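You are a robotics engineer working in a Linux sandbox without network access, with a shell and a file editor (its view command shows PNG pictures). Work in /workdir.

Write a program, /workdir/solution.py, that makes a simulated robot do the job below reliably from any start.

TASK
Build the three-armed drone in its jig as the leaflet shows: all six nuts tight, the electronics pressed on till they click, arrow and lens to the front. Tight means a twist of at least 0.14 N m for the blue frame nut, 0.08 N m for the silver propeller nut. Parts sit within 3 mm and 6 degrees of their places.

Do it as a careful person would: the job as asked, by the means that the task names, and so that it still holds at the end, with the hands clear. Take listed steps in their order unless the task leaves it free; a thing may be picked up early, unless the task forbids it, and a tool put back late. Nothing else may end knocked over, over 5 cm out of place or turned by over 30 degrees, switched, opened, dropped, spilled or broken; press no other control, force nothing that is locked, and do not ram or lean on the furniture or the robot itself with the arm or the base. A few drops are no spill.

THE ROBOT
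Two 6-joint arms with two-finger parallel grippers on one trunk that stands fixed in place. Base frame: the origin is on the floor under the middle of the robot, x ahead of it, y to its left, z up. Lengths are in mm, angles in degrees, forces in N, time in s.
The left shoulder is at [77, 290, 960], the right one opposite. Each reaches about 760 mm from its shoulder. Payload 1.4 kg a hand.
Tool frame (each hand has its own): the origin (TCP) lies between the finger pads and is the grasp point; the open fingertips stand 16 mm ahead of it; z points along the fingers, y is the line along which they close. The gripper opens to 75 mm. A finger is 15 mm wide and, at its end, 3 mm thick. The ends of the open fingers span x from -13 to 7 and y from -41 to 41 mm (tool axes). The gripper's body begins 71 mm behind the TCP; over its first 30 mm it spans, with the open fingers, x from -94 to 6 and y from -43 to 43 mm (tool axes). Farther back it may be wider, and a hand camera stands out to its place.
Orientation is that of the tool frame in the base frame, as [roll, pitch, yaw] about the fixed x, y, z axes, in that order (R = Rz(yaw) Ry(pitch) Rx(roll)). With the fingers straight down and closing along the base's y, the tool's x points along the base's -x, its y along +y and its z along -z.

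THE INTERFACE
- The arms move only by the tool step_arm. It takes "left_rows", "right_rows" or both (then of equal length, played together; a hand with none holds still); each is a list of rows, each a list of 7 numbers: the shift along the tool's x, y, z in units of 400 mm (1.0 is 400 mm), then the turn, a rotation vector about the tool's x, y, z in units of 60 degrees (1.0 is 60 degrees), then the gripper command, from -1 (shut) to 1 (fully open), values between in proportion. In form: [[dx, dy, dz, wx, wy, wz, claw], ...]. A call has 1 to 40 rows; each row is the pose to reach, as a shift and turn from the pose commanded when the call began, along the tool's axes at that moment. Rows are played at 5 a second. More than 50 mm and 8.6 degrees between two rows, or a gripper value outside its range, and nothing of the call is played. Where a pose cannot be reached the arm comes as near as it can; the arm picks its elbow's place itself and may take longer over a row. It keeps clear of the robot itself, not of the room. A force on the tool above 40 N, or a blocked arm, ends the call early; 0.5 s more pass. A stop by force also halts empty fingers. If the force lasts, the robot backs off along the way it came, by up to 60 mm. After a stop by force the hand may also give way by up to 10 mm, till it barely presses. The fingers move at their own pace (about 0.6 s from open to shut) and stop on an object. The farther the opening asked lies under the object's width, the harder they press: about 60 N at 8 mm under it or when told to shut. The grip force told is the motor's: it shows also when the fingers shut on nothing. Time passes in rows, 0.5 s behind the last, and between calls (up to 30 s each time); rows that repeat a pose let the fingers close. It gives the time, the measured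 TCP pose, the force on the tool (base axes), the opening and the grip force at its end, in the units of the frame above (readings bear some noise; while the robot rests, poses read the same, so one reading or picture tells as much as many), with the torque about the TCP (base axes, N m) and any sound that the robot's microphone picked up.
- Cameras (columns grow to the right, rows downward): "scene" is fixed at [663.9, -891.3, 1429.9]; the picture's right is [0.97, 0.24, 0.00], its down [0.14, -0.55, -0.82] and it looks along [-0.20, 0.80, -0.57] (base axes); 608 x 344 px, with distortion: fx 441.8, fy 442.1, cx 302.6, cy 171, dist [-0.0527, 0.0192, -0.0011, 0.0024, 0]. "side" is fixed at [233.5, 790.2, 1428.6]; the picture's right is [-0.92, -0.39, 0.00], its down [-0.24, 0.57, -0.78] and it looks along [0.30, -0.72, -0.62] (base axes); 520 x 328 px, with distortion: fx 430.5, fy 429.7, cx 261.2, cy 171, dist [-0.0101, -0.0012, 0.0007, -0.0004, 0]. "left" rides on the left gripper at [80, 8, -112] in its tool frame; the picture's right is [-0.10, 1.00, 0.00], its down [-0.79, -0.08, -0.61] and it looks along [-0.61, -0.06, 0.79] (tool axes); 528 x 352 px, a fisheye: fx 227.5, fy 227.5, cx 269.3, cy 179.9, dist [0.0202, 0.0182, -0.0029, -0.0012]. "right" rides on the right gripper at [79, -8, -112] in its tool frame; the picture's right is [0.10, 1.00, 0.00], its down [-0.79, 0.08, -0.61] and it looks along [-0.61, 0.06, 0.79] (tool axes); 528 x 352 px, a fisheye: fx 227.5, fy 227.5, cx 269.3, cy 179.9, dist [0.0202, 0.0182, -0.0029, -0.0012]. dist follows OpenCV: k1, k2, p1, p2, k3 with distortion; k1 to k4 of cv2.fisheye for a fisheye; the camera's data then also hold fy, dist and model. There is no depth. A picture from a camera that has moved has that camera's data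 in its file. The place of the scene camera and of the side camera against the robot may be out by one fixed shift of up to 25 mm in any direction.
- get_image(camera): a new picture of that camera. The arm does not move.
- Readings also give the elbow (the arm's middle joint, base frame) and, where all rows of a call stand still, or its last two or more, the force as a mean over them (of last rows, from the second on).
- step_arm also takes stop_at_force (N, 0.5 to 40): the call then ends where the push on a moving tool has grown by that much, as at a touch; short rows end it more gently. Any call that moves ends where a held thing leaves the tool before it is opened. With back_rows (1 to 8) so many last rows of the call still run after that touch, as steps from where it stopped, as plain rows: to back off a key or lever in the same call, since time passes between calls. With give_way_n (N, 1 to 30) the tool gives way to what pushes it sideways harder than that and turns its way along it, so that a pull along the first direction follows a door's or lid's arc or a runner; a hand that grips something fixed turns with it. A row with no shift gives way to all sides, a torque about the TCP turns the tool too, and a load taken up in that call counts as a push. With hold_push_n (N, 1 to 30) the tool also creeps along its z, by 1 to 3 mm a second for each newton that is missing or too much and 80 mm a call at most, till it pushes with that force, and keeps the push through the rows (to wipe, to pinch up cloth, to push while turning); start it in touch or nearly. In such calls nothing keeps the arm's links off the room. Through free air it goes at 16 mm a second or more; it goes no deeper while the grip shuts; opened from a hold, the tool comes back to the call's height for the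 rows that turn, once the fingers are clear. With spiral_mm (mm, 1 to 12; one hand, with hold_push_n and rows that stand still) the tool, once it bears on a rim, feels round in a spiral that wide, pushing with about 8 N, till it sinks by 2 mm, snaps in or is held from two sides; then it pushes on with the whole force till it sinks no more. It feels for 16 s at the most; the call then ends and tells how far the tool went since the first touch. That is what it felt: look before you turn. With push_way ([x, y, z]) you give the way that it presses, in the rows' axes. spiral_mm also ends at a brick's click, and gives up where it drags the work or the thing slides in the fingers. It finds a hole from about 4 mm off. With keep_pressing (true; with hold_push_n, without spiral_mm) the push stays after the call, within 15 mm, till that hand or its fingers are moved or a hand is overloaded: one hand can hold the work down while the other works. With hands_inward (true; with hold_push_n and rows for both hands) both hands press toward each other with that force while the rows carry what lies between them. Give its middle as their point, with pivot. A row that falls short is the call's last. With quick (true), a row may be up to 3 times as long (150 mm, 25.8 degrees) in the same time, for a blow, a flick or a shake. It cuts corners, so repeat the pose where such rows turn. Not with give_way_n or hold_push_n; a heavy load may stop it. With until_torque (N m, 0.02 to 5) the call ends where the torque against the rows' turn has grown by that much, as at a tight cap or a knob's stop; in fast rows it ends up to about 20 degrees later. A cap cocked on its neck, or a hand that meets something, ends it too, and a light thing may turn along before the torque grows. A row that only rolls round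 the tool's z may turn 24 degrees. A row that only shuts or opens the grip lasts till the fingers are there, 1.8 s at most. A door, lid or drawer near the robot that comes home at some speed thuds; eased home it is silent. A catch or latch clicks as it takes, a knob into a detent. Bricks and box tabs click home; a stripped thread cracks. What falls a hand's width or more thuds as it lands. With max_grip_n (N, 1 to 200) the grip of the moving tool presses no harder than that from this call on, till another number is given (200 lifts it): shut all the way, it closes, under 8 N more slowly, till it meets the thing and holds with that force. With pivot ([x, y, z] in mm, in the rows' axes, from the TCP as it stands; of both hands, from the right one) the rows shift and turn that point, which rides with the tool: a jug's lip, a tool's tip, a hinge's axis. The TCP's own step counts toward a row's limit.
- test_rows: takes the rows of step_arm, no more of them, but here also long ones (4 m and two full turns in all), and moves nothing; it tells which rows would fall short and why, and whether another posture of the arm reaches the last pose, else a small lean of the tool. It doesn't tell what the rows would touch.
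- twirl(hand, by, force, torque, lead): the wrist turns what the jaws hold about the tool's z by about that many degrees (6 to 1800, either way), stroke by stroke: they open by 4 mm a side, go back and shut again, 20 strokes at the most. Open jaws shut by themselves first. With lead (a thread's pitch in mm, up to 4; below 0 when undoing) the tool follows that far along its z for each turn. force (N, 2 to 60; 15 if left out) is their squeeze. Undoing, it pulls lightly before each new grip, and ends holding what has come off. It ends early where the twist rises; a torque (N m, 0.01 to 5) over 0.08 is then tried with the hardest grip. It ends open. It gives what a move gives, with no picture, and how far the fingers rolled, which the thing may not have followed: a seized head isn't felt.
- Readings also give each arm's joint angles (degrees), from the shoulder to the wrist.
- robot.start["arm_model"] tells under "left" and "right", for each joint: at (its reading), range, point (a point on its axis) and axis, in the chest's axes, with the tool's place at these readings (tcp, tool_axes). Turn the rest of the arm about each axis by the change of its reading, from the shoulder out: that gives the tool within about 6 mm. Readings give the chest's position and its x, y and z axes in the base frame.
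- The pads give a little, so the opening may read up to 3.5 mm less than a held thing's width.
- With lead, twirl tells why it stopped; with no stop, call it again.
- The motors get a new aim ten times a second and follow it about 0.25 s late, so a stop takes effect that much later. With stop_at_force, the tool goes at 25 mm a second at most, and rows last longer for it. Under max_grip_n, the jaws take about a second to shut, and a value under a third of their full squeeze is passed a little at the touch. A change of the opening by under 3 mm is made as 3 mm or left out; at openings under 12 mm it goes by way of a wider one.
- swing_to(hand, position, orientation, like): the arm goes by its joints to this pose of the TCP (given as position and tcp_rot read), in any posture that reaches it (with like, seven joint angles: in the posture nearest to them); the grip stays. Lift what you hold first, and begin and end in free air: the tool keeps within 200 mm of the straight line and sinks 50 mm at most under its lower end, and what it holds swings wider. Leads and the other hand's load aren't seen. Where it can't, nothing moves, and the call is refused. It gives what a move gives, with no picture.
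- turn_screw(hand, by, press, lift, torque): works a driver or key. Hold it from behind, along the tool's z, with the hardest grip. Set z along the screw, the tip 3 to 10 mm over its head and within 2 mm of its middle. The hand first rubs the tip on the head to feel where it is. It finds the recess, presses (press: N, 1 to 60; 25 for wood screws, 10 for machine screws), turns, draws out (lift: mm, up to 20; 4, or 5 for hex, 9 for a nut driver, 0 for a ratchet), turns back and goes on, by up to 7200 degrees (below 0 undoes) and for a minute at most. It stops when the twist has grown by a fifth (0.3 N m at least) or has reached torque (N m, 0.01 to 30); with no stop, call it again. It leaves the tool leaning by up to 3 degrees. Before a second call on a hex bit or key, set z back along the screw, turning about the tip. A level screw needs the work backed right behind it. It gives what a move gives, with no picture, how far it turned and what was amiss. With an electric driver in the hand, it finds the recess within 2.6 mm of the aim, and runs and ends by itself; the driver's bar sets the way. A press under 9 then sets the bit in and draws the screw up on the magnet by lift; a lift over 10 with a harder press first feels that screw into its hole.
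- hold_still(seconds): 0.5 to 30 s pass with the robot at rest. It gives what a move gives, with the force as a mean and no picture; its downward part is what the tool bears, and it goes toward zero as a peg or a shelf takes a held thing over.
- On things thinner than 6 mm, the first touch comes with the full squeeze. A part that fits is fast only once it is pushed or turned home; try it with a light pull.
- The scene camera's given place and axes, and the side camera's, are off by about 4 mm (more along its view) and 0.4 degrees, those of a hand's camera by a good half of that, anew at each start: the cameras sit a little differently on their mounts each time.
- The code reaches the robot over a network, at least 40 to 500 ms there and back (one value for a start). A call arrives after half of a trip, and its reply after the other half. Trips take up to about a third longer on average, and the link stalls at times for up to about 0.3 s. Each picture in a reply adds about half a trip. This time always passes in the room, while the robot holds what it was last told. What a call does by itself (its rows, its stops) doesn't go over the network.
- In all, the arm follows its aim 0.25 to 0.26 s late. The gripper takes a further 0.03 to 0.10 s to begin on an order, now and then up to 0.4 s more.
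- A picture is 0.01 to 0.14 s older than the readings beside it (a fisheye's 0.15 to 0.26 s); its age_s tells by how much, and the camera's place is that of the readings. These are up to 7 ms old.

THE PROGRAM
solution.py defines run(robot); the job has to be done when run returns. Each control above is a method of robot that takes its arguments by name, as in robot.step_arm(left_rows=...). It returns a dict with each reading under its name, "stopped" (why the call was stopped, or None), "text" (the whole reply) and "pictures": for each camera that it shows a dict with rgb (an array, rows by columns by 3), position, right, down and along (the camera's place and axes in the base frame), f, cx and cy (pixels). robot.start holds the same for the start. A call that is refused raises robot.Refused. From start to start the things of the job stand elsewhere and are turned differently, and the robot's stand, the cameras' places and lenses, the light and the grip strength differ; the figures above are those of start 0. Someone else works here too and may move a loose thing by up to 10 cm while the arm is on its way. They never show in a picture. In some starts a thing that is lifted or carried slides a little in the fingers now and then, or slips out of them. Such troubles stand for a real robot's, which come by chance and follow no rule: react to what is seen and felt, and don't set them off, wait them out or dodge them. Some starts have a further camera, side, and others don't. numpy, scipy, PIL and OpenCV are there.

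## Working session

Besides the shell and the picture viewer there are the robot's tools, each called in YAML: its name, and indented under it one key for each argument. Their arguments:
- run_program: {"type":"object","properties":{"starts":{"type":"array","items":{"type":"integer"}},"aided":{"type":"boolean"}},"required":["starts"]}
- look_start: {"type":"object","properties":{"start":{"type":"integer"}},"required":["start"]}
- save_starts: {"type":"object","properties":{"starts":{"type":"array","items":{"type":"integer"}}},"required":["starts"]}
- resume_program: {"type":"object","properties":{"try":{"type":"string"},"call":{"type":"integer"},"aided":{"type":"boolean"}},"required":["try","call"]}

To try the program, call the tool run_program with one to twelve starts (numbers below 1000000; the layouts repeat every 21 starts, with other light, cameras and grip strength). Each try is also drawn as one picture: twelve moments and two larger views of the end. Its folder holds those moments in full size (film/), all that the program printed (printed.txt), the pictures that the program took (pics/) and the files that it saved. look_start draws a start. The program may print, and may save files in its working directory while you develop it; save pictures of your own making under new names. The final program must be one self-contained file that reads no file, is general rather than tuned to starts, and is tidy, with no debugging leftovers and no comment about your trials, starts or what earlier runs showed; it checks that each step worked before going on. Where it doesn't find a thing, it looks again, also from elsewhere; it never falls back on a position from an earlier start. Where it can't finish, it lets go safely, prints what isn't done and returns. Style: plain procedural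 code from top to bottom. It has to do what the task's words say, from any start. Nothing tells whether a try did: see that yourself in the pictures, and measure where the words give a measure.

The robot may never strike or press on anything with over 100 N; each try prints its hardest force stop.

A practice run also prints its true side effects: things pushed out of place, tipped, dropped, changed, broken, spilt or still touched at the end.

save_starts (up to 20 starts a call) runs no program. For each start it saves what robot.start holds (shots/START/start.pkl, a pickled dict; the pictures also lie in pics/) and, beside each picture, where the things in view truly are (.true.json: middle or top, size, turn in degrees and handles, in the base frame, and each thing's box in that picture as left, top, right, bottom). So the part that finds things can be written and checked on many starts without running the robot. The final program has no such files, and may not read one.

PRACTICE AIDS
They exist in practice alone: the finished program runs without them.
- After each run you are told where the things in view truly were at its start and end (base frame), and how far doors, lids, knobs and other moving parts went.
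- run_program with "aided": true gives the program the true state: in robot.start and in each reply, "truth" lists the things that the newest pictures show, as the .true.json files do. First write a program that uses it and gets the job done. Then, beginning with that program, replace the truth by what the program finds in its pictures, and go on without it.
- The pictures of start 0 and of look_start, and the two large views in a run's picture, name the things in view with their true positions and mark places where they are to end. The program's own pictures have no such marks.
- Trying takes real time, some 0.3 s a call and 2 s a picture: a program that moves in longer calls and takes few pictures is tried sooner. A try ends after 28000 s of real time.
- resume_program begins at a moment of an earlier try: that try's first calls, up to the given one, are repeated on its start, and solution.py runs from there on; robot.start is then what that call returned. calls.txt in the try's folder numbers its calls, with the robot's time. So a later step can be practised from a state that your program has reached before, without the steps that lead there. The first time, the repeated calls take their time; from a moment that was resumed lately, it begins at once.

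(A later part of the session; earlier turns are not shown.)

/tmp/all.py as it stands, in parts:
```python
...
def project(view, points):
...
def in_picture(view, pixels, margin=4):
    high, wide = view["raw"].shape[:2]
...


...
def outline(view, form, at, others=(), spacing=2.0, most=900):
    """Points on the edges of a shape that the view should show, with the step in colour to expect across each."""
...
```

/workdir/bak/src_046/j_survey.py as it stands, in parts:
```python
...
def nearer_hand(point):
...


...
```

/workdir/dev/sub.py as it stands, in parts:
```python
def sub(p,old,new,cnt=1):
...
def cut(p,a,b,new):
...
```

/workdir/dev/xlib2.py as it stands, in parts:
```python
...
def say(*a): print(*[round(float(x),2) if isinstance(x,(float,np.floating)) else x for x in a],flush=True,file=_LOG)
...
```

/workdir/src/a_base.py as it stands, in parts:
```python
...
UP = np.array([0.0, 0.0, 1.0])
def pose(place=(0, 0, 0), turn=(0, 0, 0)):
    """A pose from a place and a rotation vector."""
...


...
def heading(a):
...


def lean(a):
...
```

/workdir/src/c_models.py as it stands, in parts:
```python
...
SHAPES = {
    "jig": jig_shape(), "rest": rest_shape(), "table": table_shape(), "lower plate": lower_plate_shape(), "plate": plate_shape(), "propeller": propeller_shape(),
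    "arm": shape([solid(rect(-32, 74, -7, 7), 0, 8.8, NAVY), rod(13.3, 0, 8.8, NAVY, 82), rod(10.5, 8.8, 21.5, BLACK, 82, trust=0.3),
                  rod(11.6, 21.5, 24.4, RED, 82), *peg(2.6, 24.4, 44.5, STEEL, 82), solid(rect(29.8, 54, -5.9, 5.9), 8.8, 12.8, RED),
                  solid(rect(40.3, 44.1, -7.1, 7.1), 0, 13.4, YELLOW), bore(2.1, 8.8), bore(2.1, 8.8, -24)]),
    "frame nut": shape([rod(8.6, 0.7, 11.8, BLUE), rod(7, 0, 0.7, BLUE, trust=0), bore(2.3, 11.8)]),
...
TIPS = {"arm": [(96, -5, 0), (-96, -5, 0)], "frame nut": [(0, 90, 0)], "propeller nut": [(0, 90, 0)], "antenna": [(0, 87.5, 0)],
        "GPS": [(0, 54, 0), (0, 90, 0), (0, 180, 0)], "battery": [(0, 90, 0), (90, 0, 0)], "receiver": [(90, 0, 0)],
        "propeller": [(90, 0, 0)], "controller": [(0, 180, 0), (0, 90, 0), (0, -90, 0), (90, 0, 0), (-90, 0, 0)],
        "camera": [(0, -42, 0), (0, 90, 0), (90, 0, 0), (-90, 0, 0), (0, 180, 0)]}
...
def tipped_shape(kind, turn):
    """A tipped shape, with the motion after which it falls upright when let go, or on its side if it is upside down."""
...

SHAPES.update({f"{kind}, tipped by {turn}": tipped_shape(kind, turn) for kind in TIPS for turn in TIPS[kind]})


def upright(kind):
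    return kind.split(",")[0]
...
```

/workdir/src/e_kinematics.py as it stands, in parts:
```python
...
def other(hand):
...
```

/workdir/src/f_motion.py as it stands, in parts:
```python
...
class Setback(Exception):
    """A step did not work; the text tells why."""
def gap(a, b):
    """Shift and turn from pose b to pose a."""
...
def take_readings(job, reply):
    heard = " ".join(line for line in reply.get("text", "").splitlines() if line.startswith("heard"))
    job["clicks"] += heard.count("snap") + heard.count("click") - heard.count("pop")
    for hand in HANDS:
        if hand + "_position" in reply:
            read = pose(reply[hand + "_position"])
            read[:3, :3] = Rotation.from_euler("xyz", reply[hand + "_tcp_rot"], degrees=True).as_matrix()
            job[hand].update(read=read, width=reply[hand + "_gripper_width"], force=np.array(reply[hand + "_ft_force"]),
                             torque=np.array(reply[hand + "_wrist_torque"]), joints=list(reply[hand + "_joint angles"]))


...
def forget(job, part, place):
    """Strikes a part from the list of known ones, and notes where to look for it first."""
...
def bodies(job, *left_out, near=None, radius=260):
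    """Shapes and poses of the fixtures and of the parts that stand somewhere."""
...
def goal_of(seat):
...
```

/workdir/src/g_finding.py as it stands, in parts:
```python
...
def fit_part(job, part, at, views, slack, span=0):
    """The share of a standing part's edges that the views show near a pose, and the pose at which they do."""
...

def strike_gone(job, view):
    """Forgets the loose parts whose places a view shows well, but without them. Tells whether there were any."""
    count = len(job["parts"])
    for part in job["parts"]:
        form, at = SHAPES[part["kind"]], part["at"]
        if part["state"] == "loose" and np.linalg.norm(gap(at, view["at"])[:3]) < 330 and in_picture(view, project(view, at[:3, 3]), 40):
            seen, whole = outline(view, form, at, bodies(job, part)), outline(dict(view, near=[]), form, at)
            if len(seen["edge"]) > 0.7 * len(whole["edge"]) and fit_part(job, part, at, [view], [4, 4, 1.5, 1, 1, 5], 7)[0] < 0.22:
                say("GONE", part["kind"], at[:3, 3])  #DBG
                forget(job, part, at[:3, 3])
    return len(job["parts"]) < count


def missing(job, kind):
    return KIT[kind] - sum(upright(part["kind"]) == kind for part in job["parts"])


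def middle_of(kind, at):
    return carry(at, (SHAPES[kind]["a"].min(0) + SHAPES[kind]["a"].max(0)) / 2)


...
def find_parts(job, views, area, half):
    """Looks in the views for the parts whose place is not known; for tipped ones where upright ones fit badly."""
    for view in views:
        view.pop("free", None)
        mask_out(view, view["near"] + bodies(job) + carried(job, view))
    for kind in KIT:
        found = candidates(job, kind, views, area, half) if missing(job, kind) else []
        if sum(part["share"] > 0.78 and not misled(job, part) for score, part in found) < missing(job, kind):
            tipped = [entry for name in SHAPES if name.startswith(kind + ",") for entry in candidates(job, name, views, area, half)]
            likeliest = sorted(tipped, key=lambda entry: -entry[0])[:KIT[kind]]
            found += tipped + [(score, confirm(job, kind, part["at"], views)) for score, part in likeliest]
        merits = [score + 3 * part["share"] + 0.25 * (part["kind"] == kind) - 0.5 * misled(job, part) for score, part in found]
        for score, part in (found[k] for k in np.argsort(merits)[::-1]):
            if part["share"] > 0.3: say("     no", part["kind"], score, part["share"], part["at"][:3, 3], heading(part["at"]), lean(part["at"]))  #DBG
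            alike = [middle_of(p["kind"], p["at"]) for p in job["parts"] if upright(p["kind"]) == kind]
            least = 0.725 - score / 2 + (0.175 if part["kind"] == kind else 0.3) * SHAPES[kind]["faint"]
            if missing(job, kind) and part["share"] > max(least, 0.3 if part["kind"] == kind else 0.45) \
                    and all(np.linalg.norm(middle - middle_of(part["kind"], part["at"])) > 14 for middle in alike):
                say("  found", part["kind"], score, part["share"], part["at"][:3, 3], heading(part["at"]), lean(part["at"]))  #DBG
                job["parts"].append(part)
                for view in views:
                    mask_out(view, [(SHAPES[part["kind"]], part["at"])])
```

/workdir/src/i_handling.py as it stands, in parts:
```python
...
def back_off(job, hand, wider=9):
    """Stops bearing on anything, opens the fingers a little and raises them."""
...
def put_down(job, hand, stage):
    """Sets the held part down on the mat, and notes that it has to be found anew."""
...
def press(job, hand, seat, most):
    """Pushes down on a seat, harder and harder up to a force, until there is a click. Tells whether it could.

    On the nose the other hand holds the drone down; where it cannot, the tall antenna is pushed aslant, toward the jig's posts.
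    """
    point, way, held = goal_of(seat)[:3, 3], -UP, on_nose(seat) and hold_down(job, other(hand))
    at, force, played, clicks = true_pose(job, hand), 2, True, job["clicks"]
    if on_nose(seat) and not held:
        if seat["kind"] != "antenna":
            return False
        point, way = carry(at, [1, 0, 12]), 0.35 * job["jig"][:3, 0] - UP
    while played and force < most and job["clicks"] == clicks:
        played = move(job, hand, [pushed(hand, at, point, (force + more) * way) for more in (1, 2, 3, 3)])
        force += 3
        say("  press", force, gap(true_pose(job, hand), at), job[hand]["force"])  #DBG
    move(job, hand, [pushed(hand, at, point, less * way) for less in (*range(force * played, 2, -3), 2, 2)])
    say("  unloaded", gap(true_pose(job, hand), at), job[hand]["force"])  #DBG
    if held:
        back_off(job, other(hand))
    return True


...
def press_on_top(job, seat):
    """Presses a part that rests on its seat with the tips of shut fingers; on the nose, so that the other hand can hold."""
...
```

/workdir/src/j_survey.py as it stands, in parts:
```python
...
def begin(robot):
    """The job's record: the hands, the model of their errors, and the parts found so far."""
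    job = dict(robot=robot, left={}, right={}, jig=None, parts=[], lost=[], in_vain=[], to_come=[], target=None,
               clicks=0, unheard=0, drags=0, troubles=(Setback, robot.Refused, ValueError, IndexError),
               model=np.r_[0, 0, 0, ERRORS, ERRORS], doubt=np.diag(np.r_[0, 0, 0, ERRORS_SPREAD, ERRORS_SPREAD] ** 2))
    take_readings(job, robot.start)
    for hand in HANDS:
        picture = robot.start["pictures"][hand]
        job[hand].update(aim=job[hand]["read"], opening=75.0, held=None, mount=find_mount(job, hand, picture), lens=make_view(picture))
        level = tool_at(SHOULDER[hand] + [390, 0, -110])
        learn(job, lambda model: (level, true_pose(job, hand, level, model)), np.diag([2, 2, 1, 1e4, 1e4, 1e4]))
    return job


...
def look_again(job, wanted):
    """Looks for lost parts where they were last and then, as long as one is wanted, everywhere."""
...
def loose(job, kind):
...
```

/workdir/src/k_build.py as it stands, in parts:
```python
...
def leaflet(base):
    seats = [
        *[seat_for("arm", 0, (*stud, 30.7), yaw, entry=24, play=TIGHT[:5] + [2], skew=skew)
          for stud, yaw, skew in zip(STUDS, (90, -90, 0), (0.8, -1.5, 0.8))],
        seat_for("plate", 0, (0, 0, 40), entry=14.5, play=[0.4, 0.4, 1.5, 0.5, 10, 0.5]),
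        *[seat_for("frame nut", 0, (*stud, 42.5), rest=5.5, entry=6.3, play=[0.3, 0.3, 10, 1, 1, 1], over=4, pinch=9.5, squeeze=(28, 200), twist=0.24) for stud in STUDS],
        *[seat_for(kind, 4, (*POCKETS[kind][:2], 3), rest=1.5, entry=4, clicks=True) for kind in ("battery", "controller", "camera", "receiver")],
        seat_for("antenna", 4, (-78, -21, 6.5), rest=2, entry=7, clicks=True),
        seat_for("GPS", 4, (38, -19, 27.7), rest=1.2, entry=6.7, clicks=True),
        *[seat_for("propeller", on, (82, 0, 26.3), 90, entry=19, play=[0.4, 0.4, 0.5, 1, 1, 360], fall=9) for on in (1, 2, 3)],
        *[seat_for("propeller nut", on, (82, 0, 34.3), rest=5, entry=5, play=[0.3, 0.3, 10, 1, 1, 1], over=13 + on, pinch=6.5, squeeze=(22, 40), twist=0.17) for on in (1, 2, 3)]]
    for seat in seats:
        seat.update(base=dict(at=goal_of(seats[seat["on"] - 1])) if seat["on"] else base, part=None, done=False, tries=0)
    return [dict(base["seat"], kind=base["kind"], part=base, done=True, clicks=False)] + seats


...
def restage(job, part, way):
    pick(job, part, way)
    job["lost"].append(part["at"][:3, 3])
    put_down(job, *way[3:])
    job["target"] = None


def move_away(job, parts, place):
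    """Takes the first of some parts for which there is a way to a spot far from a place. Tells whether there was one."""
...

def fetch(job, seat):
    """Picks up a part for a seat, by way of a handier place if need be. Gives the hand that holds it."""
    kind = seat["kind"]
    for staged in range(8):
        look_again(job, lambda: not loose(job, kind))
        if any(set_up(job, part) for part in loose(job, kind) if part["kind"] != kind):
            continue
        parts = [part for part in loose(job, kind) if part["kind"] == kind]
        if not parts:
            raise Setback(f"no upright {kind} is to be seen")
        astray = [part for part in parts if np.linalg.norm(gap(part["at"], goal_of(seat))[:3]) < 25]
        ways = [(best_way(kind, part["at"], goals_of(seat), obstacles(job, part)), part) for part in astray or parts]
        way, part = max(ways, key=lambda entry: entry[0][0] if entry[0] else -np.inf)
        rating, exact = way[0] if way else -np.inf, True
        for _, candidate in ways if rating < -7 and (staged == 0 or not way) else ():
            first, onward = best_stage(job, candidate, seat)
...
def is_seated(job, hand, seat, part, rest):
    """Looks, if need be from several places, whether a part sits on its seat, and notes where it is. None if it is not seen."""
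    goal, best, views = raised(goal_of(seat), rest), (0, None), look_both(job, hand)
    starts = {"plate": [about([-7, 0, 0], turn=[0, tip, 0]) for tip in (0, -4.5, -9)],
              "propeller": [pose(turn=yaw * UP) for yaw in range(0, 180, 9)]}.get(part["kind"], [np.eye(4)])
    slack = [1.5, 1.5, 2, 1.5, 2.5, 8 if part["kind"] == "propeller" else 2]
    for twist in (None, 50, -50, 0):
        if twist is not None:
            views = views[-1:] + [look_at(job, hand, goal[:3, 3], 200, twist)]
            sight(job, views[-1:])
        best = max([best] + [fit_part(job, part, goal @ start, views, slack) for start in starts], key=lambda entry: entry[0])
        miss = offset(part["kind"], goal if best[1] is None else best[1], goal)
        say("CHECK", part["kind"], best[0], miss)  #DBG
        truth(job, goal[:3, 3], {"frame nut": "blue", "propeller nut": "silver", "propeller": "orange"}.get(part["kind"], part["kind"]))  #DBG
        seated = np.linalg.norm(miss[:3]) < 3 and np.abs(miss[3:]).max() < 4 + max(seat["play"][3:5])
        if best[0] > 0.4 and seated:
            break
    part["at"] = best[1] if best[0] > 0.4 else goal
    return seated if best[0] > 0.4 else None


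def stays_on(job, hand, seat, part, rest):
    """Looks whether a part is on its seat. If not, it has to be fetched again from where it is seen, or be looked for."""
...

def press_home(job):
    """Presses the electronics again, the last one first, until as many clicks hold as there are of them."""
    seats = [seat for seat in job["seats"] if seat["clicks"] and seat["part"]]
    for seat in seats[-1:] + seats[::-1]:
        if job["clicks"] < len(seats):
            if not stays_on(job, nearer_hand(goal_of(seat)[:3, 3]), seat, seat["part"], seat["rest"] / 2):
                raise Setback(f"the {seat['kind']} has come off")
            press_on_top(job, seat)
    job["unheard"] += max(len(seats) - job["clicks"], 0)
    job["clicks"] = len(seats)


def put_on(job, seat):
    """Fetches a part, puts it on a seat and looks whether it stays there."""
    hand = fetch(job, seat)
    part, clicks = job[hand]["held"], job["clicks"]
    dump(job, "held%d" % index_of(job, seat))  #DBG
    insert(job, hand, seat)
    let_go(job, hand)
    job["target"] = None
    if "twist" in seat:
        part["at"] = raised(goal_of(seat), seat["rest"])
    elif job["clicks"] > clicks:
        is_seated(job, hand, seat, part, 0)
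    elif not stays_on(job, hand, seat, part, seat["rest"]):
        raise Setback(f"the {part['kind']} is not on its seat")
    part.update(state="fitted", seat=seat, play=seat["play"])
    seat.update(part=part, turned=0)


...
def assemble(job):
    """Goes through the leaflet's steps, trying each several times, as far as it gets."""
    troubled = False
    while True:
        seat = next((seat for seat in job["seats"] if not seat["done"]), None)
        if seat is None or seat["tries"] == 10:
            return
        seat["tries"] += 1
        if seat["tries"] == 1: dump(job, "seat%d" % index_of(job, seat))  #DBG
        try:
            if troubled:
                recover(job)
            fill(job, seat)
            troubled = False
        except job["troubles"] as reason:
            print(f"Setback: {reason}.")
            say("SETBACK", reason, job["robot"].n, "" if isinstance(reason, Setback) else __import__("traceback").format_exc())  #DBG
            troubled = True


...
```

View /tmp/pv.png

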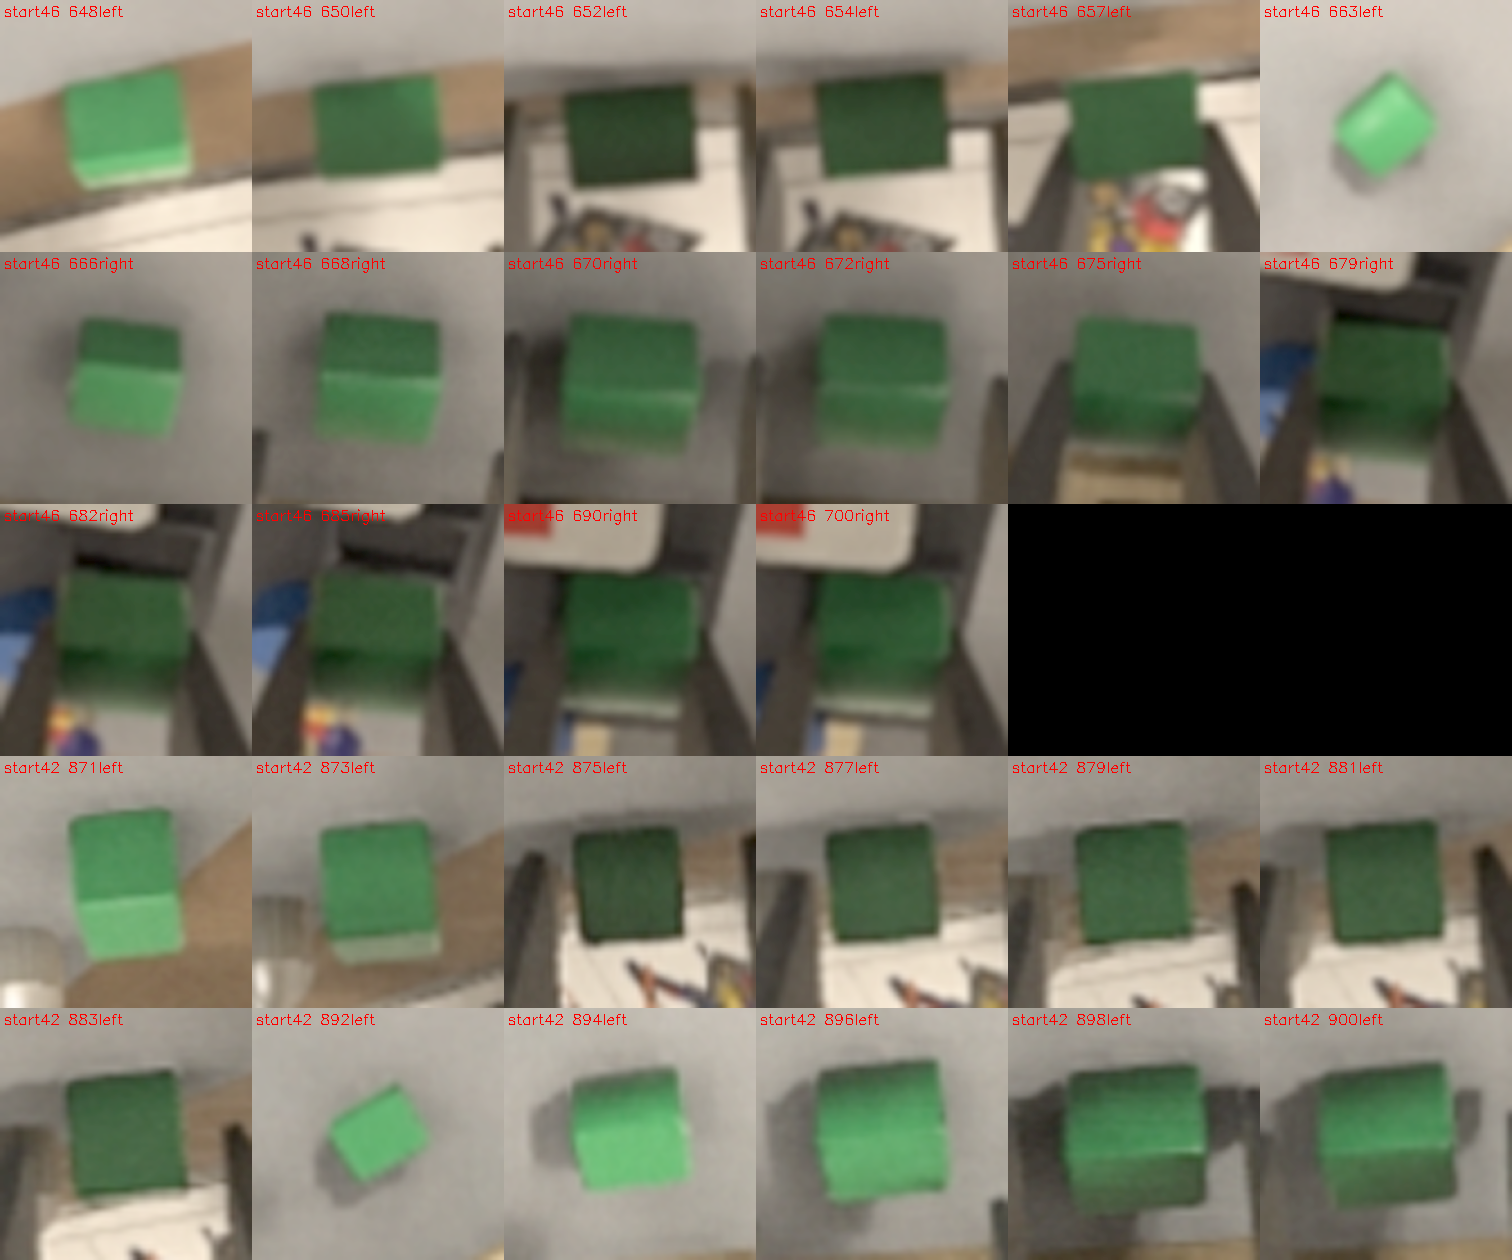

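```bash
cd /workdir; grep -l "pop" runs/05[0-5]*/log.txt | head; grep -h "HEARD" runs/05[45]*/log.txt | grep -o "heard: [a-z ,]*" | sort | uniq -c; echo; sed -n 200,256p runs/055_start165/log.txt | grep -v "sight\|drone\|held\|depth\|     no " | cut -c1-170
```

```text
runs/054_start31/log.txt
runs/054_start32/log.txt
runs/054_start37/log.txt
runs/054_start51/log.txt
      4 heard: pop
    139 heard: snap

  found propeller nut 0.89 0.78 [443.46 442.1  741.99] 0.26 0.05
HARD camera -9.21 5.4 [348.18 234.1 ]
PLAN camera left 5.4 False (0, 180, 0, 7.5) [397.29 195.8 ]
take camera left (0, 180, 0, 7.5) 0.77 [ 0.73 -0.72 -0.85 -0.19  0.25 -0.62] [348.9  233.38 741.31]
   TRUTH nose camera [-111.79  -11.12    9.  ] [19.0, 26.0, 21.0] 28.04 {'tilt': 0, 'foot_top_z': [742.0, 763.0]}
  miss [-1.99 -2.29  0.4 ] 0.75 None 6.57
  miss [-2.12 -0.07  6.57] 0.67 -2.63 6.56
  miss [ 1.04  0.59 -0.15] 0.7 -2.63 6.56
  width 18.2 [-0.82  0.88  0.15  0.32  0.11 -0.82]
  put down [ 1.84 -0.79  0.43 -0.02 -0.4  -0.15] [-1.1  1.   6.6]
  found camera 0.89 0.98 [399.99 197.18 742.12] -103.55 0.22
HARD arm -8.92 1.52 [601.75 206.  ]
PLAN arm left -0.26 False (0, 0, 28, 4) [416.77 159.41]
take arm left (0, 0, 28, 4) 0.77 [-1.11 -1.38 -1.78 -1.67 -1.74  2.19] [600.65 204.61 740.98]
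   TRUTH motor arm [  57.38 -232.32   21.  ] [128.0, 27.0, 44.0] -62.96 {'tilt': 0, 'foot_top_z': [742.0, 786.0]}
  miss [ 0.12 -0.43 -2.42] 0.77 None 2.13
  miss [-2.27  0.73  1.33] 0.7 -2.21 1.9
  miss [0.33 0.17 1.23] 0.67 -2.45 1.33
  width 12.6 [-0.82  0.25 -0.95  0.    0.2  -0.27]
  put down [ 1.77 -0.72  1.14 -0.28 -0.46 -0.39] [-1.9  2.   6.6]
  found arm 0.66 0.79 [418.82 160.08 742.23] -0.55 0.42
DUMP seat0 233 t 589.9
PLAN arm left -3.16 True (1, 0, -10, 5.5) [393.15 349.92]
take arm left (1, 0, -10, 5.5) 0.86 [ 0.24 -0.04  0.37  0.09  0.02 -0.24] [382.43 454.12 742.96]
   TRUTH motor arm [ 90.33 143.18  21.  ] [128.0, 27.0, 44.0] 36.04 {'tilt': 0, 'foot_top_z': [742.0, 786.0]}
  miss [ 0.07 -0.02 -0.11] 0.79 None 2.03
  miss [-0.1  -0.58  1.96] 0.75 -2.02 2.12
  miss [-1.21 -1.64 -1.61] 0.76 -2.02 2.0
  miss [ 0.56 -0.36  1.74] 0.74 -2.24 1.88
  width 18.2 [ 0.54 -0.62 -1.67  0.13 -0.54  0.09]
SETBACK the fingers did not close on the arm 244 
  found arm 0.62 0.89 [382.96 454.94 742.76] 82.62 0.27
PLAN arm left -6.18 True (1, 0, -10, 5.5) [393.2  350.15]
take arm left (1, 0, -10, 5.5) 0.82 [ 0.21 -0.11  0.99 -0.18 -0.41 -0.04] [383.18 454.83 743.75]
   TRUTH motor arm [ 91.04 143.89  21.  ] [128.0, 27.0, 44.0] 38.04 {'tilt': 0, 'foot_top_z': [742.0, 786.0]}
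  miss [-0.35  0.62  0.37] 0.8 None 1.81
  miss [-0.07 -2.18  1.67] 0.74 -1.12 1.86
  miss [ 0.36 -1.7   1.47] 0.76 -1.09 1.69
  width 18.9 [ 1.86 -0.6  -1.17 -0.2  -0.71  0.15]
SETBACK the fingers did not close on the arm 257 
  found arm 0.62 0.91 [382.7  454.8  743.07] 82.67 0.65
PLAN arm left -6.53 True (0, 0, -20, 2.5) [393.27 350.11]
```

```bash
cd /workdir; n=$(grep -n "fingers lost" runs/055_start42/log.txt | cut -d: -f1); m=$(grep -n "SETBACK" runs/055_start42/log.txt | tail -1 | cut -d: -f1); sed -n "$((n-32)),$((m+14))p" runs/055_start42/log.txt | grep -v "sight\|drone\|held\|depth\|     no " | cut -c1-170
```

```text
  misfit 464 [ -1.19   0.81 -13.02  -0.28   0.1   -0.  ] F [ 0.6 -2.   0.1] lag [0.8  0.43 3.41] at [65.27 -1.28 61.  ]
  misfit 466 [ -1.06  -1.91 -10.76  -0.2    0.05  -0.  ] F [ 0.6  0.  -0.6] lag [1.27 1.47 3.7 ] at [65.03  1.47 58.81]
  misfit 468 [ 0.48 -1.24 -8.71 -0.2  -0.19  0.  ] F [ 0.4 -0.6 -0.2] lag [0.41 2.27 1.95] at [63.4   0.79 56.75]
  misfit 470 [-6.12 -1.64 -6.38  0.14  0.44 -0.  ] F [1.1 0.7 0.7] lag [3.32 0.1  7.46] at [70.08  1.16 54.41]
  TIP -0.08
   TRUTH blue frame nut [69.39  0.89 60.  ] [18.0, 18.0, 12.0] 173.88 {'tilt': 1, 'foot_top_z': [797.0, 809.0]}
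  misfit 472 [-5.58  0.56 -6.5   0.53  1.07 -0.  ] F [-0.8  0.5  3.7] lag [ 5.84  0.95 11.29] at [69.52 -1.13 54.51]
  WIGGLE
  misfit 475 [ 0.27 -0.49 -0.23  0.66  0.8  -0.  ] F [0.7 0.5 2.1] lag [ 0.67 -0.09  4.99] at [63.61  0.59 48.17]
   TRUTH blue frame nut [63.39 -0.09 54.  ] [18.0, 18.0, 12.0] 173.88 {'tilt': 0, 'foot_top_z': [791.0, 803.0]}
DUMP rest6 477 t 965.9
stroke left 65 30.0
  at nut [ 0.25 -0.77  3.81 -0.29  0.08 -0.37] [-0.32  0.06 -2.  ]
  back [-0.75 -0.35  3.03] [-0.32  0.06 -2.  ]
  stroke 60 12 w 16.2 T [0.04 0.   0.  ] F [-2.4  0.9  0.7] [-0.08 -0.49  2.58 -0.16 -0.51  0.22] 0
  back [-0.66 -0.34  2.13] [-0.62 -0.08 -0.79]
  stroke 120 12 w 12.3 T [-0.03  0.    0.  ] F [-1.6  0.9 -1.3] [-2.49  2.17 -2.74  0.58  0.2   0.11] 0
  back [1.33 0.03 2.86] [-0.88 -0.22  0.06]
  stroke 120 12 w 3.5 T [-0.01 -0.05  0.01] F [-1.9  0.3 -0.5] [ 0.82  2.36 -1.    0.75 -0.32  0.55] 0
SETBACK the fingers lost the frame nut 488 
CHECK frame nut 0.09 [ 0.89  0.21  0.77 -0.14  0.27 -0.  ]
   TRUTH blue frame nut [ 72.3  -40.11   7.  ] [18.0, 18.0, 12.0] -143.12 {'tilt': 90, 'foot_top_z': [739.0, 762.0]}
CHECK frame nut 0.12 [-0.29 -0.93 -0.63  0.03  0.15 -0.  ]
   TRUTH blue frame nut [ 72.3  -40.11   7.  ] [18.0, 18.0, 12.0] -143.12 {'tilt': 90, 'foot_top_z': [739.0, 762.0]}
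CHECK frame nut 0.12 [-0.66 -1.1  -0.2   0.35 -0.4   0.  ]
   TRUTH blue frame nut [ 72.3  -40.11   7.  ] [18.0, 18.0, 12.0] -143.12 {'tilt': 90, 'foot_top_z': [739.0, 762.0]}
CHECK frame nut 0.12 [-0.66 -1.1  -0.2   0.35 -0.4   0.  ]
   TRUTH blue frame nut [ 72.3  -40.11   7.  ] [18.0, 18.0, 12.0] -143.12 {'tilt': 90, 'foot_top_z': [739.0, 762.0]}
  found frame nut, tipped by (0, 90, 0) 0.85 0.73 [547.26 -14.4  742.05] -48.3 0.03
  found frame nut, tipped by (0, 90, 0) 0.85 0.73 [547.26 -14.4  742.05] -48.3 0.03
PLAN frame nut, tipped by (0, 90, 0) right -19.9 False (10, 135, 46, 2.5) [ 354.85 -180.69]
take frame nut, tipped by (0, 90, 0) right (10, 135, 46, 2.5) 0.8 [ 1.48  1.43 -1.2   0.01 -0.03 -4.52] [548.75 -12.97 740.86]
   TRUTH blue frame nut [ 72.3  -40.11   7.  ] [18.0, 18.0, 12.0] -143.12 {'tilt': 90, 'foot_top_z': [739.0, 762.0]}
  miss [-1.24  1.32 -3.4 ] 0.76 None 5.89
SETBACK the fingers stop on something beside the frame nut, tipped by (0, 90, 0) 511 
  found frame nut, tipped by (0, 90, 0) 0.91 0.75 [548.77 -15.27 742.09] 122.9 0.08
  found frame nut, tipped by (0, 90, 0) 0.9 0.77 [548.65 -14.88 742.05] -58.86 0.33
  found frame nut, tipped by (0, 90, 0) 0.83 0.83 [548.89 -15.39 742.03] 121.92 0.02
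PLAN antenna right 2.88 False (0, 15, 31, 7.5) [354.68  -0.4 ]
take antenna right (0, 15, 31, 7.5) 0.95 [-1.82 -0.7   1.68  0.04 -0.81 -1.66] [591.72 -56.41 743.92]
   TRUTH blue frame nut [ 72.3  -40.11   7.  ] [18.0, 18.0, 12.0] -143.12 {'tilt': 90, 'foot_top_z': [739.0, 762.0]}
  miss [-1.82 -2.   -0.86] 0.89 None 35.31
  miss [ 0.79 -0.55  0.74] 0.82 None 35.31
  width 14.3 [-0.94 -0.72 -0.28  0.38 -0.39  0.22]
  put down [-0.14  0.7   3.31 -0.01  0.13  0.2 ] [-1.9 -1.4  6.9]
  found antenna 0.96 0.93 [358.03  -1.83 742.04] -1.78 0.57
PLAN frame nut, tipped by (0, 90, 0) right -13.76 False (23, 330, 50, 5.5) [ 375.57 -260.  ]
take frame nut, tipped by (0, 90, 0) right (23, 330, 50, 5.5) 0.72 [-0.06  2.88 -1.64 -0.07 -0.02  1.73] [548.83 -12.51 740.39]
   TRUTH blue frame nut [ 72.3  -40.11   7.  ] [18.0, 18.0, 12.0] -143.12 {'tilt': 90, 'foot_top_z': [739.0, 762.0]}
  miss [-1.4   1.47 -1.49] 0.88 None 3.98
SETBACK the fingers stop on something beside the frame nut, tipped by (0, 90, 0) 540 
  found frame nut, tipped by (0, 90, 0) 0.89 0.7 [548.04 -14.94 742.16] -54.96 0.02
  found frame nut, tipped by (0, 90, 0) 0.89 0.82 [548.33 -15.   742.11] -56.18 0.01
  found frame nut, tipped by (0, 90, 0) 0.83 0.88 [548.33 -15.   742.11] -56.18 0.01
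PLAN frame nut, tipped by (0, 90, 0) right -13.72 False (11, 150, 50, 5.5) [313.92 159.48]
take frame nut, tipped by (0, 90, 0) right (11, 150, 50, 5.5) 0.82 [ 0.27  0.84 -0.62  0.26  0.22  1.64] [548.6  -14.15 741.49]
   TRUTH blue frame nut [ 72.3  -40.11   7.  ] [18.0, 18.0, 12.0] -143.12 {'tilt': 90, 'foot_top_z': [739.0, 762.0]}
  miss [ 0.52  0.73 -1.9 ] 0.81 None 4.02
SETBACK the fingers stop on something beside the frame nut, tipped by (0, 90, 0) 554 
  found frame nut, tipped by (0, 90, 0) 0.91 0.75 [548.12 -14.95 742.13] -54.44 0.06
  found frame nut, tipped by (0, 90, 0) 0.91 0.78 [547.35 -15.54 742.06] 138.15 0.04
  found frame nut, tipped by (0, 90, 0) 0.82 0.81 [547.83 -14.67 742.15] -50.26 0.32
PLAN frame nut, tipped by (0, 90, 0) right -20.69 False (11, 150, 50, 5.5) [ 454.8  -260.23]
take frame nut, tipped by (0, 90, 0) right (11, 150, 50, 5.5) 0.78 [ 0.88  1.09 -1.03 -0.08 -0.12 -5.17] [548.7  -13.59 741.12]
   TRUTH blue frame nut [ 72.3  -40.11   7.  ] [18.0, 18.0, 12.0] -143.12 {'tilt': 90, 'foot_top_z': [739.0, 762.0]}
  miss [-1.6   1.06 -2.6 ] 0.82 None 4.0
SETBACK the fingers stop on something beside the frame nut, tipped by (0, 90, 0) 568 
  found frame nut, tipped by (0, 90, 0) 0.89 0.55 [548.58 -14.54 742.1 ] -54.33 0.09
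  found frame nut, tipped by (0, 90, 0) 0.88 0.8 [548.68 -14.65 742.14] 133.59 0.19
  found frame nut, tipped by (0, 90, 0) 0.81 0.79 [548.88 -14.84 742.12] 128.77 0.14
```

```bash
cd /workdir; for s in 31 32 37 51; do n=$(grep -n "heard: pop" runs/054_start$s/log.txt | head -1 | cut -d: -f1); echo "== $s"; sed -n "$((n-40)),$((n+50))p" runs/054_start$s/log.txt | grep "PLAN\|heard\|CHECK\|TOP\|SETB\|DUMP\|hold \|corner\|misfit" | cut -c1-110; done
```

```text
== 31
CHECK camera 0.58 [-0.55 -0.45  0.1   0.29  2.05 -1.33]
DUMP seat10 597 t 1282.0
PLAN receiver left -4.16 True (0, 180, 40, 2.5) [514.34 -62.43]
DUMP held10 609 t 1302.4
  corner [np.float64(2.2), np.float64(-inf), np.float64(5.0), np.float64(5.0)] [-0.99  1.01  0.  ]
  misfit 614 [ -1.54  -1.79 -10.16  -0.63  -0.04   0.2 ] F [-0.5  0.1  1.1] lag [0.31 1.57 3.98] at [41.26 14.
  misfit 617 [ 0.16 -0.08 -8.97  0.18 -0.72  0.11] F [-0.6 -0.9  1.1] lag [0.63 1.31 4.51] at [39.53 12.66 55.
  misfit 622 [ 0.42 -0.34 -0.89 -0.17 -0.63  0.53] F [0.  0.1 3.2] lag [ 16.72 -13.67  25.18] at [37.1  15.47 
HEARD 627 1335.7 ['heard: snap']
HEARD 628 1337.6 ['heard: pop']
  misfit 630 [ 0.1  -0.84 -0.96 -0.2  -0.48  0.55] F [-0.8  0.1  1.1] lag [ 7.78 -5.31 12.01] at [37.38 16.06 
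CHECK receiver 0.71 [-0.11 -0.27 -0.45 -0.06 -0.36  1.89]
CHECK receiver 0.77 [ 0.13  0.09 -1.46  0.55 -0.89  2.  ]
TOP PRESS right
HEARD 646 1366.5 ['heard: snap']
DUMP seat11 648 t 1370.9
PLAN antenna left 2.16 True (0, 345, 37, 7.5) [396.86 -96.31]
DUMP held11 658 t 1387.6
  misfit 663 [-6.   -3.46 -8.15 -0.3   0.57  0.  ] F [-0.3  0.  -0.3] lag [0.32 0.67 3.32] at [-72.44 -17.23  
  misfit 666 [ -0.66  -1.33 -10.34  -0.18  -1.29   0.  ] F [-0.1 -0.1 -0.3] lag [1.23 2.08 2.9 ] at [-77.83 -1
  misfit 669 [ 0.61  0.18 -3.06  0.12 -0.71  0.  ] F [-0.3 -0.7  0.4] lag [1.06 1.69 3.76] at [-79.01 -20.78  
== 32
CHECK camera 0.56 [ 1.44 -0.61 -0.88 -1.8   2.73 -2.12]
DUMP seat10 600 t 1475.0
PLAN receiver left -1.76 True (0, 180, 28, 2.5) [513.   -10.73]
DUMP held10 614 t 1505.5
  corner [np.float64(3.4), np.float64(-inf), np.float64(5.0), np.float64(5.0)] [-1.  1. -0.]
  misfit 619 [ -1.22  -1.41 -12.01   0.14   0.42  -0.6 ] F [ 0.4  0.5 -0.2] lag [1.51 0.98 4.54] at [40.92 14.
  misfit 622 [-0.24  0.69 -8.65 -0.25 -0.16  0.15] F [ 0.3 -0.7 -0.2] lag [1.93 0.52 4.62] at [39.86 12.31 55.
  misfit 627 [ 0.93 -0.42 -0.13 -0.67 -0.93  0.39] F [ 0.6 -0.5  2.8] lag [ 15.19 -11.1   19.87] at [36.76 16.
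HEARD 632 1544.8 ['heard: snap']
HEARD 634 1549.0 ['heard: pop']
CHECK receiver 0.74 [-0.96 -0.63  0.16  0.03  1.07  0.74]
CHECK receiver 0.64 [-0.1  -0.55 -0.35  0.37 -1.24  1.49]
TOP PRESS right
HEARD 648 1579.9 ['heard: snap']
DUMP seat11 650 t 1584.8
PLAN antenna left 1.08 True (0, 330, 46, 7.5) [396.47 -46.46]
DUMP held11 660 t 1605.7
  misfit 665 [ -4.52  -0.03 -10.87  -0.2   -0.41   0.  ] F [-0.1 -0.5  0.5] lag [ 1.27 -0.27  3.06] at [-73.9 
  misfit 668 [  0.01  -0.53 -11.57   0.09  -0.26  -0.  ] F [0.7 0.  0.8] lag [1.19 0.79 3.17] at [-78.52 -19.8
  misfit 671 [ 0.41 -0.08 -1.93  0.12  0.02 -0.  ] F [ 0.4 -0.3 -0.3] lag [0.67 0.5  2.76] at [-78.91 -20.47  
  misfit 674 [-0.37  0.4  -1.08  0.18  0.05  0.  ] F [ 0.  -0.1  3.1] lag [ 1.36 -0.26  7.41] at [-78.   -21.0
  hold right 2 58.41 12.94
== 37
DUMP held7 567 t 1436.5
  corner [np.float64(3.5), np.float64(2.4), np.float64(5.0), np.float64(4.9)] [-1.  1.  0.]
  misfit 572 [-0.85 -5.59 -5.87 -6.49  0.12 -0.23] F [-0.1  1.2 -1.2] lag [0.2  2.05 0.87] at [-39.09   3.63  
  misfit 575 [ -0.73  -0.06 -11.17  -0.46  -0.1   -0.11] F [ 1.  -0.1 -0.1] lag [0.84 0.94 2.91] at [-39.33  -
  misfit 578 [-0.46 -0.67 -9.02 -0.07 -0.11  0.01] F [-0.6  0.2  0.6] lag [0.95 1.49 2.76] at [-39.57  -1.42  
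  misfit 583 [ 0.33 -1.24  0.02  0.83 -0.6   0.67] F [0.2 0.8 2.5] lag [ 8.77 -5.52 11.9 ] at [-42.55   0.9   
HEARD 588 1478.1 ['heard: snap']
HEARD 590 1482.0 ['heard: pop']
CHECK battery 0.76 [-0.81 -0.42 -0.43  0.66  1.39 -1.32]
CHECK battery 0.76 [-0.24 -0.66 -0.87  0.8   1.77 -1.19]
TOP PRESS left
HEARD 605 1509.1 ['heard: snap']
DUMP seat8 607 t 1513.8
PLAN controller left 5.4 False (0, 90, 10, 7.5) [334.84  18.62]
PLAN controller left -0.8 True (0, 0, 20, 2.5) [478.84  24.04]
DUMP held8 635 t 1572.8
  corner [np.float64(5.0), np.float64(4.7), np.float64(5.0), np.float64(5.0)] [ 0.99  1.01 -0.  ]
  misfit 640 [-2.59  0.42 -9.54  0.23  0.49 -0.6 ] F [ 0.4 -0.1 -0.3] lag [ 1.15 -0.61  4.04] at [ 3.24 -2.15 
== 51
CHECK battery 0.78 [-0.22  0.22 -1.11  0.03  0.7  -0.71]
DUMP seat8 493 t 1108.3
PLAN controller left -4.78 True (0, 0, 31, 2.5) [477.78 -25.27]
DUMP held8 505 t 1130.6
  corner [np.float64(5.0), np.float64(5.0), np.float64(5.0), np.float64(5.0)] [ 1.  1. -0.]
  misfit 510 [-2.49 -1.5  -9.77 -0.42  0.67 -0.1 ] F [ 0.4  0.6 -0.8] lag [1.64 0.66 3.95] at [ 3.05 -0.19 56.
  misfit 513 [ 0.04 -0.88 -7.44 -0.81  0.17  0.29] F [0.2 0.9 0.1] lag [1.11 0.94 3.01] at [ 0.51 -0.83 54.14]
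  misfit 518 [ 0.34 -0.51 -0.18 -0.21  0.67  0.18] F [ 0.6 -0.3  3.6] lag [  9.52 -11.92  18.89] at [ 2.27  0.
HEARD 525 1164.5 ['heard: snap']
HEARD 526 1166.9 ['heard: pop']
  misfit 528 [-0.05 -0.62  0.07 -0.38  1.07  0.3 ] F [0.  0.1 3.5] lag [ 6.93 -4.68 11.03] at [ 2.6   1.15 44.
CHECK controller 0.87 [-0.48  0.12  0.15 -0.23  0.8   0.1 ]
CHECK controller 0.84 [-0.55  0.13 -0.67 -0.27  0.84  0.17]
TOP PRESS right
HEARD 545 1196.0 ['heard: snap']
DUMP seat9 547 t 1200.7
PLAN camera right 3.33 True (0, 0, 10, 5.5) [400.02 -19.53]
DUMP held9 558 t 1216.2
  corner [np.float64(0.4), np.float64(4.3), np.float64(5.0), np.float64(5.0)] [-1.  1.  0.]
  misfit 563 [ 0.28 -2.58 -9.25 -0.24  0.88 -0.07] F [0.  0.1 0.6] lag [-0.36  1.56  3.64] at [-73.81   7.04  
  misfit 566 [ 0.28  0.63 -7.63  0.49 -0.09  0.15] F [ 1.   2.9 -0.4] lag [-0.34  1.46  2.96] at [-73.69   3.7
```

```bash
cd /workdir; cat > /tmp/e2.py <<'EOF'
exec(open('/workdir/dev/sub.py').read())
sub('c_models.py','''for kind in TIPS for turn in TIPS[kind]})
''','''for kind in TIPS for turn in TIPS[kind]})
ROLLED = "receiver, rolled onto its side"  # which looks just like an upright one
SHAPES[ROLLED] = tipped_shape("receiver", (0, 90, 0))
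''')
sub('g_finding.py','name.startswith(kind + ",")','name.startswith(kind + ", tipped")')
sub('f_motion.py','''- heard.count("pop")
''','''- heard.count("pop")
    job["popped"] |= "pop" in heard
''')
sub('j_survey.py','''in_vain=[], to_come=[], target=None,
               clicks=0, unheard=0, drags=0, troubles=(Setback, robot.Refused, ValueError, IndexError),
''','''gone=[], in_vain=[], to_come=[],
               target=None, clicks=0, popped=False, unheard=0, drags=0, rolls=0, rolls_due=0, roll_axis=UP,
               troubles=(Setback, robot.Refused, ValueError, IndexError),
''')
cut('g_finding.py','def strike_gone','def missing','''def strike_gone(job, view):
    """Forgets the loose parts whose places a view shows well, but without them. Tells whether there were any.

    This is done only once for a place, since the robot itself may hide it.
    """
    count = len(job["gone"])
    for part in job["parts"]:
        form, at = SHAPES[part["kind"]], part["at"]
        shown = np.linalg.norm(gap(at, view["at"])[:3]) < 330 and in_picture(view, project(view, at[:3, 3]), 40)
        if part["state"] == "loose" and shown and all(np.linalg.norm(at[:3, 3] - place) > 8 for place in job["gone"]):
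            seen, whole = outline(view, form, at, bodies(job, part)), outline(dict(view, near=[]), form, at)
            if len(seen["edge"]) > 0.7 * len(whole["edge"]):
                if fit_part(job, part, at, [view], [4, 4, 1.5, 1, 1, 5], 7)[0] < 0.22:
                    say("GONE", part["kind"], at[:3, 3])  #DBG
                    forget(job, part, at[:3, 3])
                    job["gone"].append(at[:3, 3])
    return len(job["gone"]) > count


''')
sub('i_handling.py','''    if held:
        back_off(job, other(hand))
    return True
''','''    seat["no_click"] += job["clicks"] == clicks
    if held:
        back_off(job, other(hand))
    return True
''')
sub('k_build.py','part=None, done=False, tries=0)','part=None, done=False, tries=0, no_click=0)')
sub('k_build.py','''    put_down(job, *way[3:])
    job["target"] = None
''','''    put_down(job, *way[3:])
    job["target"] = None
    if part["kind"] == ROLLED:
        job.update(roll_axis=way[4][:3, 1], rolls=job["rolls"] + (lean(way[4]) > 45))
''')
sub('k_build.py','''def fetch(job, seat):''','''def suspect_roll(job, seat):
    """Has a receiver that does not click rolled over: by one quarter turn, the next time by two the same way round."""
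    if seat["no_click"] >= 3:
        seat["no_click"], job["rolls_due"] = 0, job["rolls"] + (2 if job["rolls"] % 3 else 1)
    for part in loose(job, "receiver"):
        if part["kind"] == "receiver" and job["rolls"] < job["rolls_due"]:
            say("ROLL", job["rolls"], job["rolls_due"], heading(part["at"]), job["roll_axis"])  #DBG
            part.update(kind=ROLLED, at=part["at"] @ pose(turn=180 * (part["at"][:3, 1] @ job["roll_axis"] < 0) * UP))


def fetch(job, seat):''')
sub('k_build.py','''        look_again(job, lambda: not loose(job, kind))
''','''        look_again(job, lambda: not loose(job, kind))
        if kind == "receiver":
            suspect_roll(job, seat)
''')
sub('k_build.py','''seated = np.linalg.norm(miss[:3]) < 3 and''','''seated = np.linalg.norm(miss[:3]) < (6 if seat["done"] else 3) and''')
cut('k_build.py','def press_home','def put_on','''def press_home(job):
    """Presses the last of the electronics, after a pop the others too, until as many clicks hold as there are of them."""
    seats = [seat for seat in job["seats"] if seat["clicks"] and seat["part"]]
    for seat in seats[-1:] * 2 + seats[-2::-1] * job["popped"]:
        if job["clicks"] < len(seats):
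            if not stays_on(job, nearer_hand(goal_of(seat)[:3, 3]), seat, seat["part"], seat["rest"] / 2):
                raise Setback(f"the {seat['kind']} has come off")
            press_on_top(job, seat)
    if job["clicks"] < len(seats) and seats[-1]["kind"] == "receiver" and not job["popped"] and job["rolls"] < 6:
        seats[-1]["part"]["state"], seats[-1]["part"] = "loose", None
        raise Setback("the receiver does not click")
    job.update(unheard=job["unheard"] + max(len(seats) - job["clicks"], 0), clicks=len(seats), popped=False)


''')
sub('k_build.py','seat["tries"] == 10','seat["tries"] == 15')
EOF
python /tmp/e2.py; cat dev/x52.py; grep -n "def take_up_auto" -A40 dev/xlib2.py; grep -n "def dump" -A14 dev/xlib2.py; grep -n "DUMP\|SETBACK" runs/055_start165/log.txt | head -12
```

```text
def run(robot):
    try:
        job=take_up_auto(robot,'051')
        k=next(i for i,s in enumerate(job['seats'][1:]) if not s['done'])
        for s in job['seats']: s['tries']=0
        if k==0: make_room(job); dump(job,'room'); [say('LOOSE',p['kind'],p['at'][:3,3],access(job,p)) for p in job['parts'] if p['state']=='loose']
        else: only(job,{9:(9,10,11,12),3:(3,),12:(12,),6:(6,),18:(18,)}[k])
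        finish(job)
    except Exception:
        say(__import__('traceback').format_exc())
70:def take_up_auto(robot,run):
71-    import glob,os
72-    best=None
73-    for f in glob.glob('/workdir/runs/%s_start*/log.txt'%run):
74-        for l in open(f):
75-            w=l.split()
76-            if l.startswith('DUMP') and -0.01<robot.start['t']-float(w[4])<6:
77-                p=os.path.dirname(f)+'/%s_%s.pkl'%(w[1],w[2]); j=pickle.load(open(p,'rb'))
78-                d=sum(np.linalg.norm(j[h]['read'][:3,3]-robot.start[h+'_position']) for h in HANDS)+0.01*(robot.start['t']-float(w[4]))
79-                if best is None or d<best[0]: best=(d,p)
80-    say('TAKE UP',*best); return take_up(robot,best[1][len('/workdir/runs/'):])
13:def dump(job,name):
14-    n=job['robot'].n
15-    pickle.dump({k:v for k,v in job.items() if k not in("robot","views","troubles")},open('%s_%d.pkl'%(name,n),'wb')); say('DUMP',name,n,'t',job['robot'].last.get('t'))
16-def restore(robot,path):
17-    job=pickle.load(open(path,'rb')); job['robot']=robot; job['troubles']=(Setback,robot.Refused); job.setdefault('to_come',[]); robot.n=int(path[:-4].split('_')[-1]); return job
18-def of(job,kind,state='loose'): return [p for p in job['parts'] if p['kind']==kind and p['state']==state]
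19-def state(job,h,tag): say(tag,'lag',gap(job[h]['read'],job[h]['aim']),'F',job[h]['force'],'T',job[h]['torque'],'w',job[h]['width'])
20-class Timed:
21-    def __init__(s,r): s.r=r; s.t={}; s.start=s.last=r.start; s.Refused=r.Refused; s.t0=time.time(); s.truth=r.start.get('truth'); s.n=0; s.pics=0
22-    def __getattr__(s,n):
23-        def f(**k):
24-            t=time.time(); r=getattr(s.r,n)(**k); s.n+=1; e=s.t.setdefault(n,[0,0]); e[0]+=1; e[1]+=time.time()-t
25-            if 't' in r: s.last=r
26-            s.truth=r.get('truth') or s.truth
27-            if n=='get_image': s.pics+=1
230:DUMP seat0 233 t 589.9
240:SETBACK the fingers did not close on the arm 244 
252:SETBACK the fingers did not close on the arm 257 
266:DUMP held0 272 t 665.6
293:DUMP seat1 291 t 698.2
303:DUMP held1 303 t 726.4
334:DUMP seat2 325 t 762.6
343:DUMP held2 335 t 785.5
374:DUMP seat3 357 t 823.4
380:SETBACK something near the plate has been moved 360 
391:SETBACK something near the plate has been moved 366 
412:SETBACK something near the plate has been moved 376 
```

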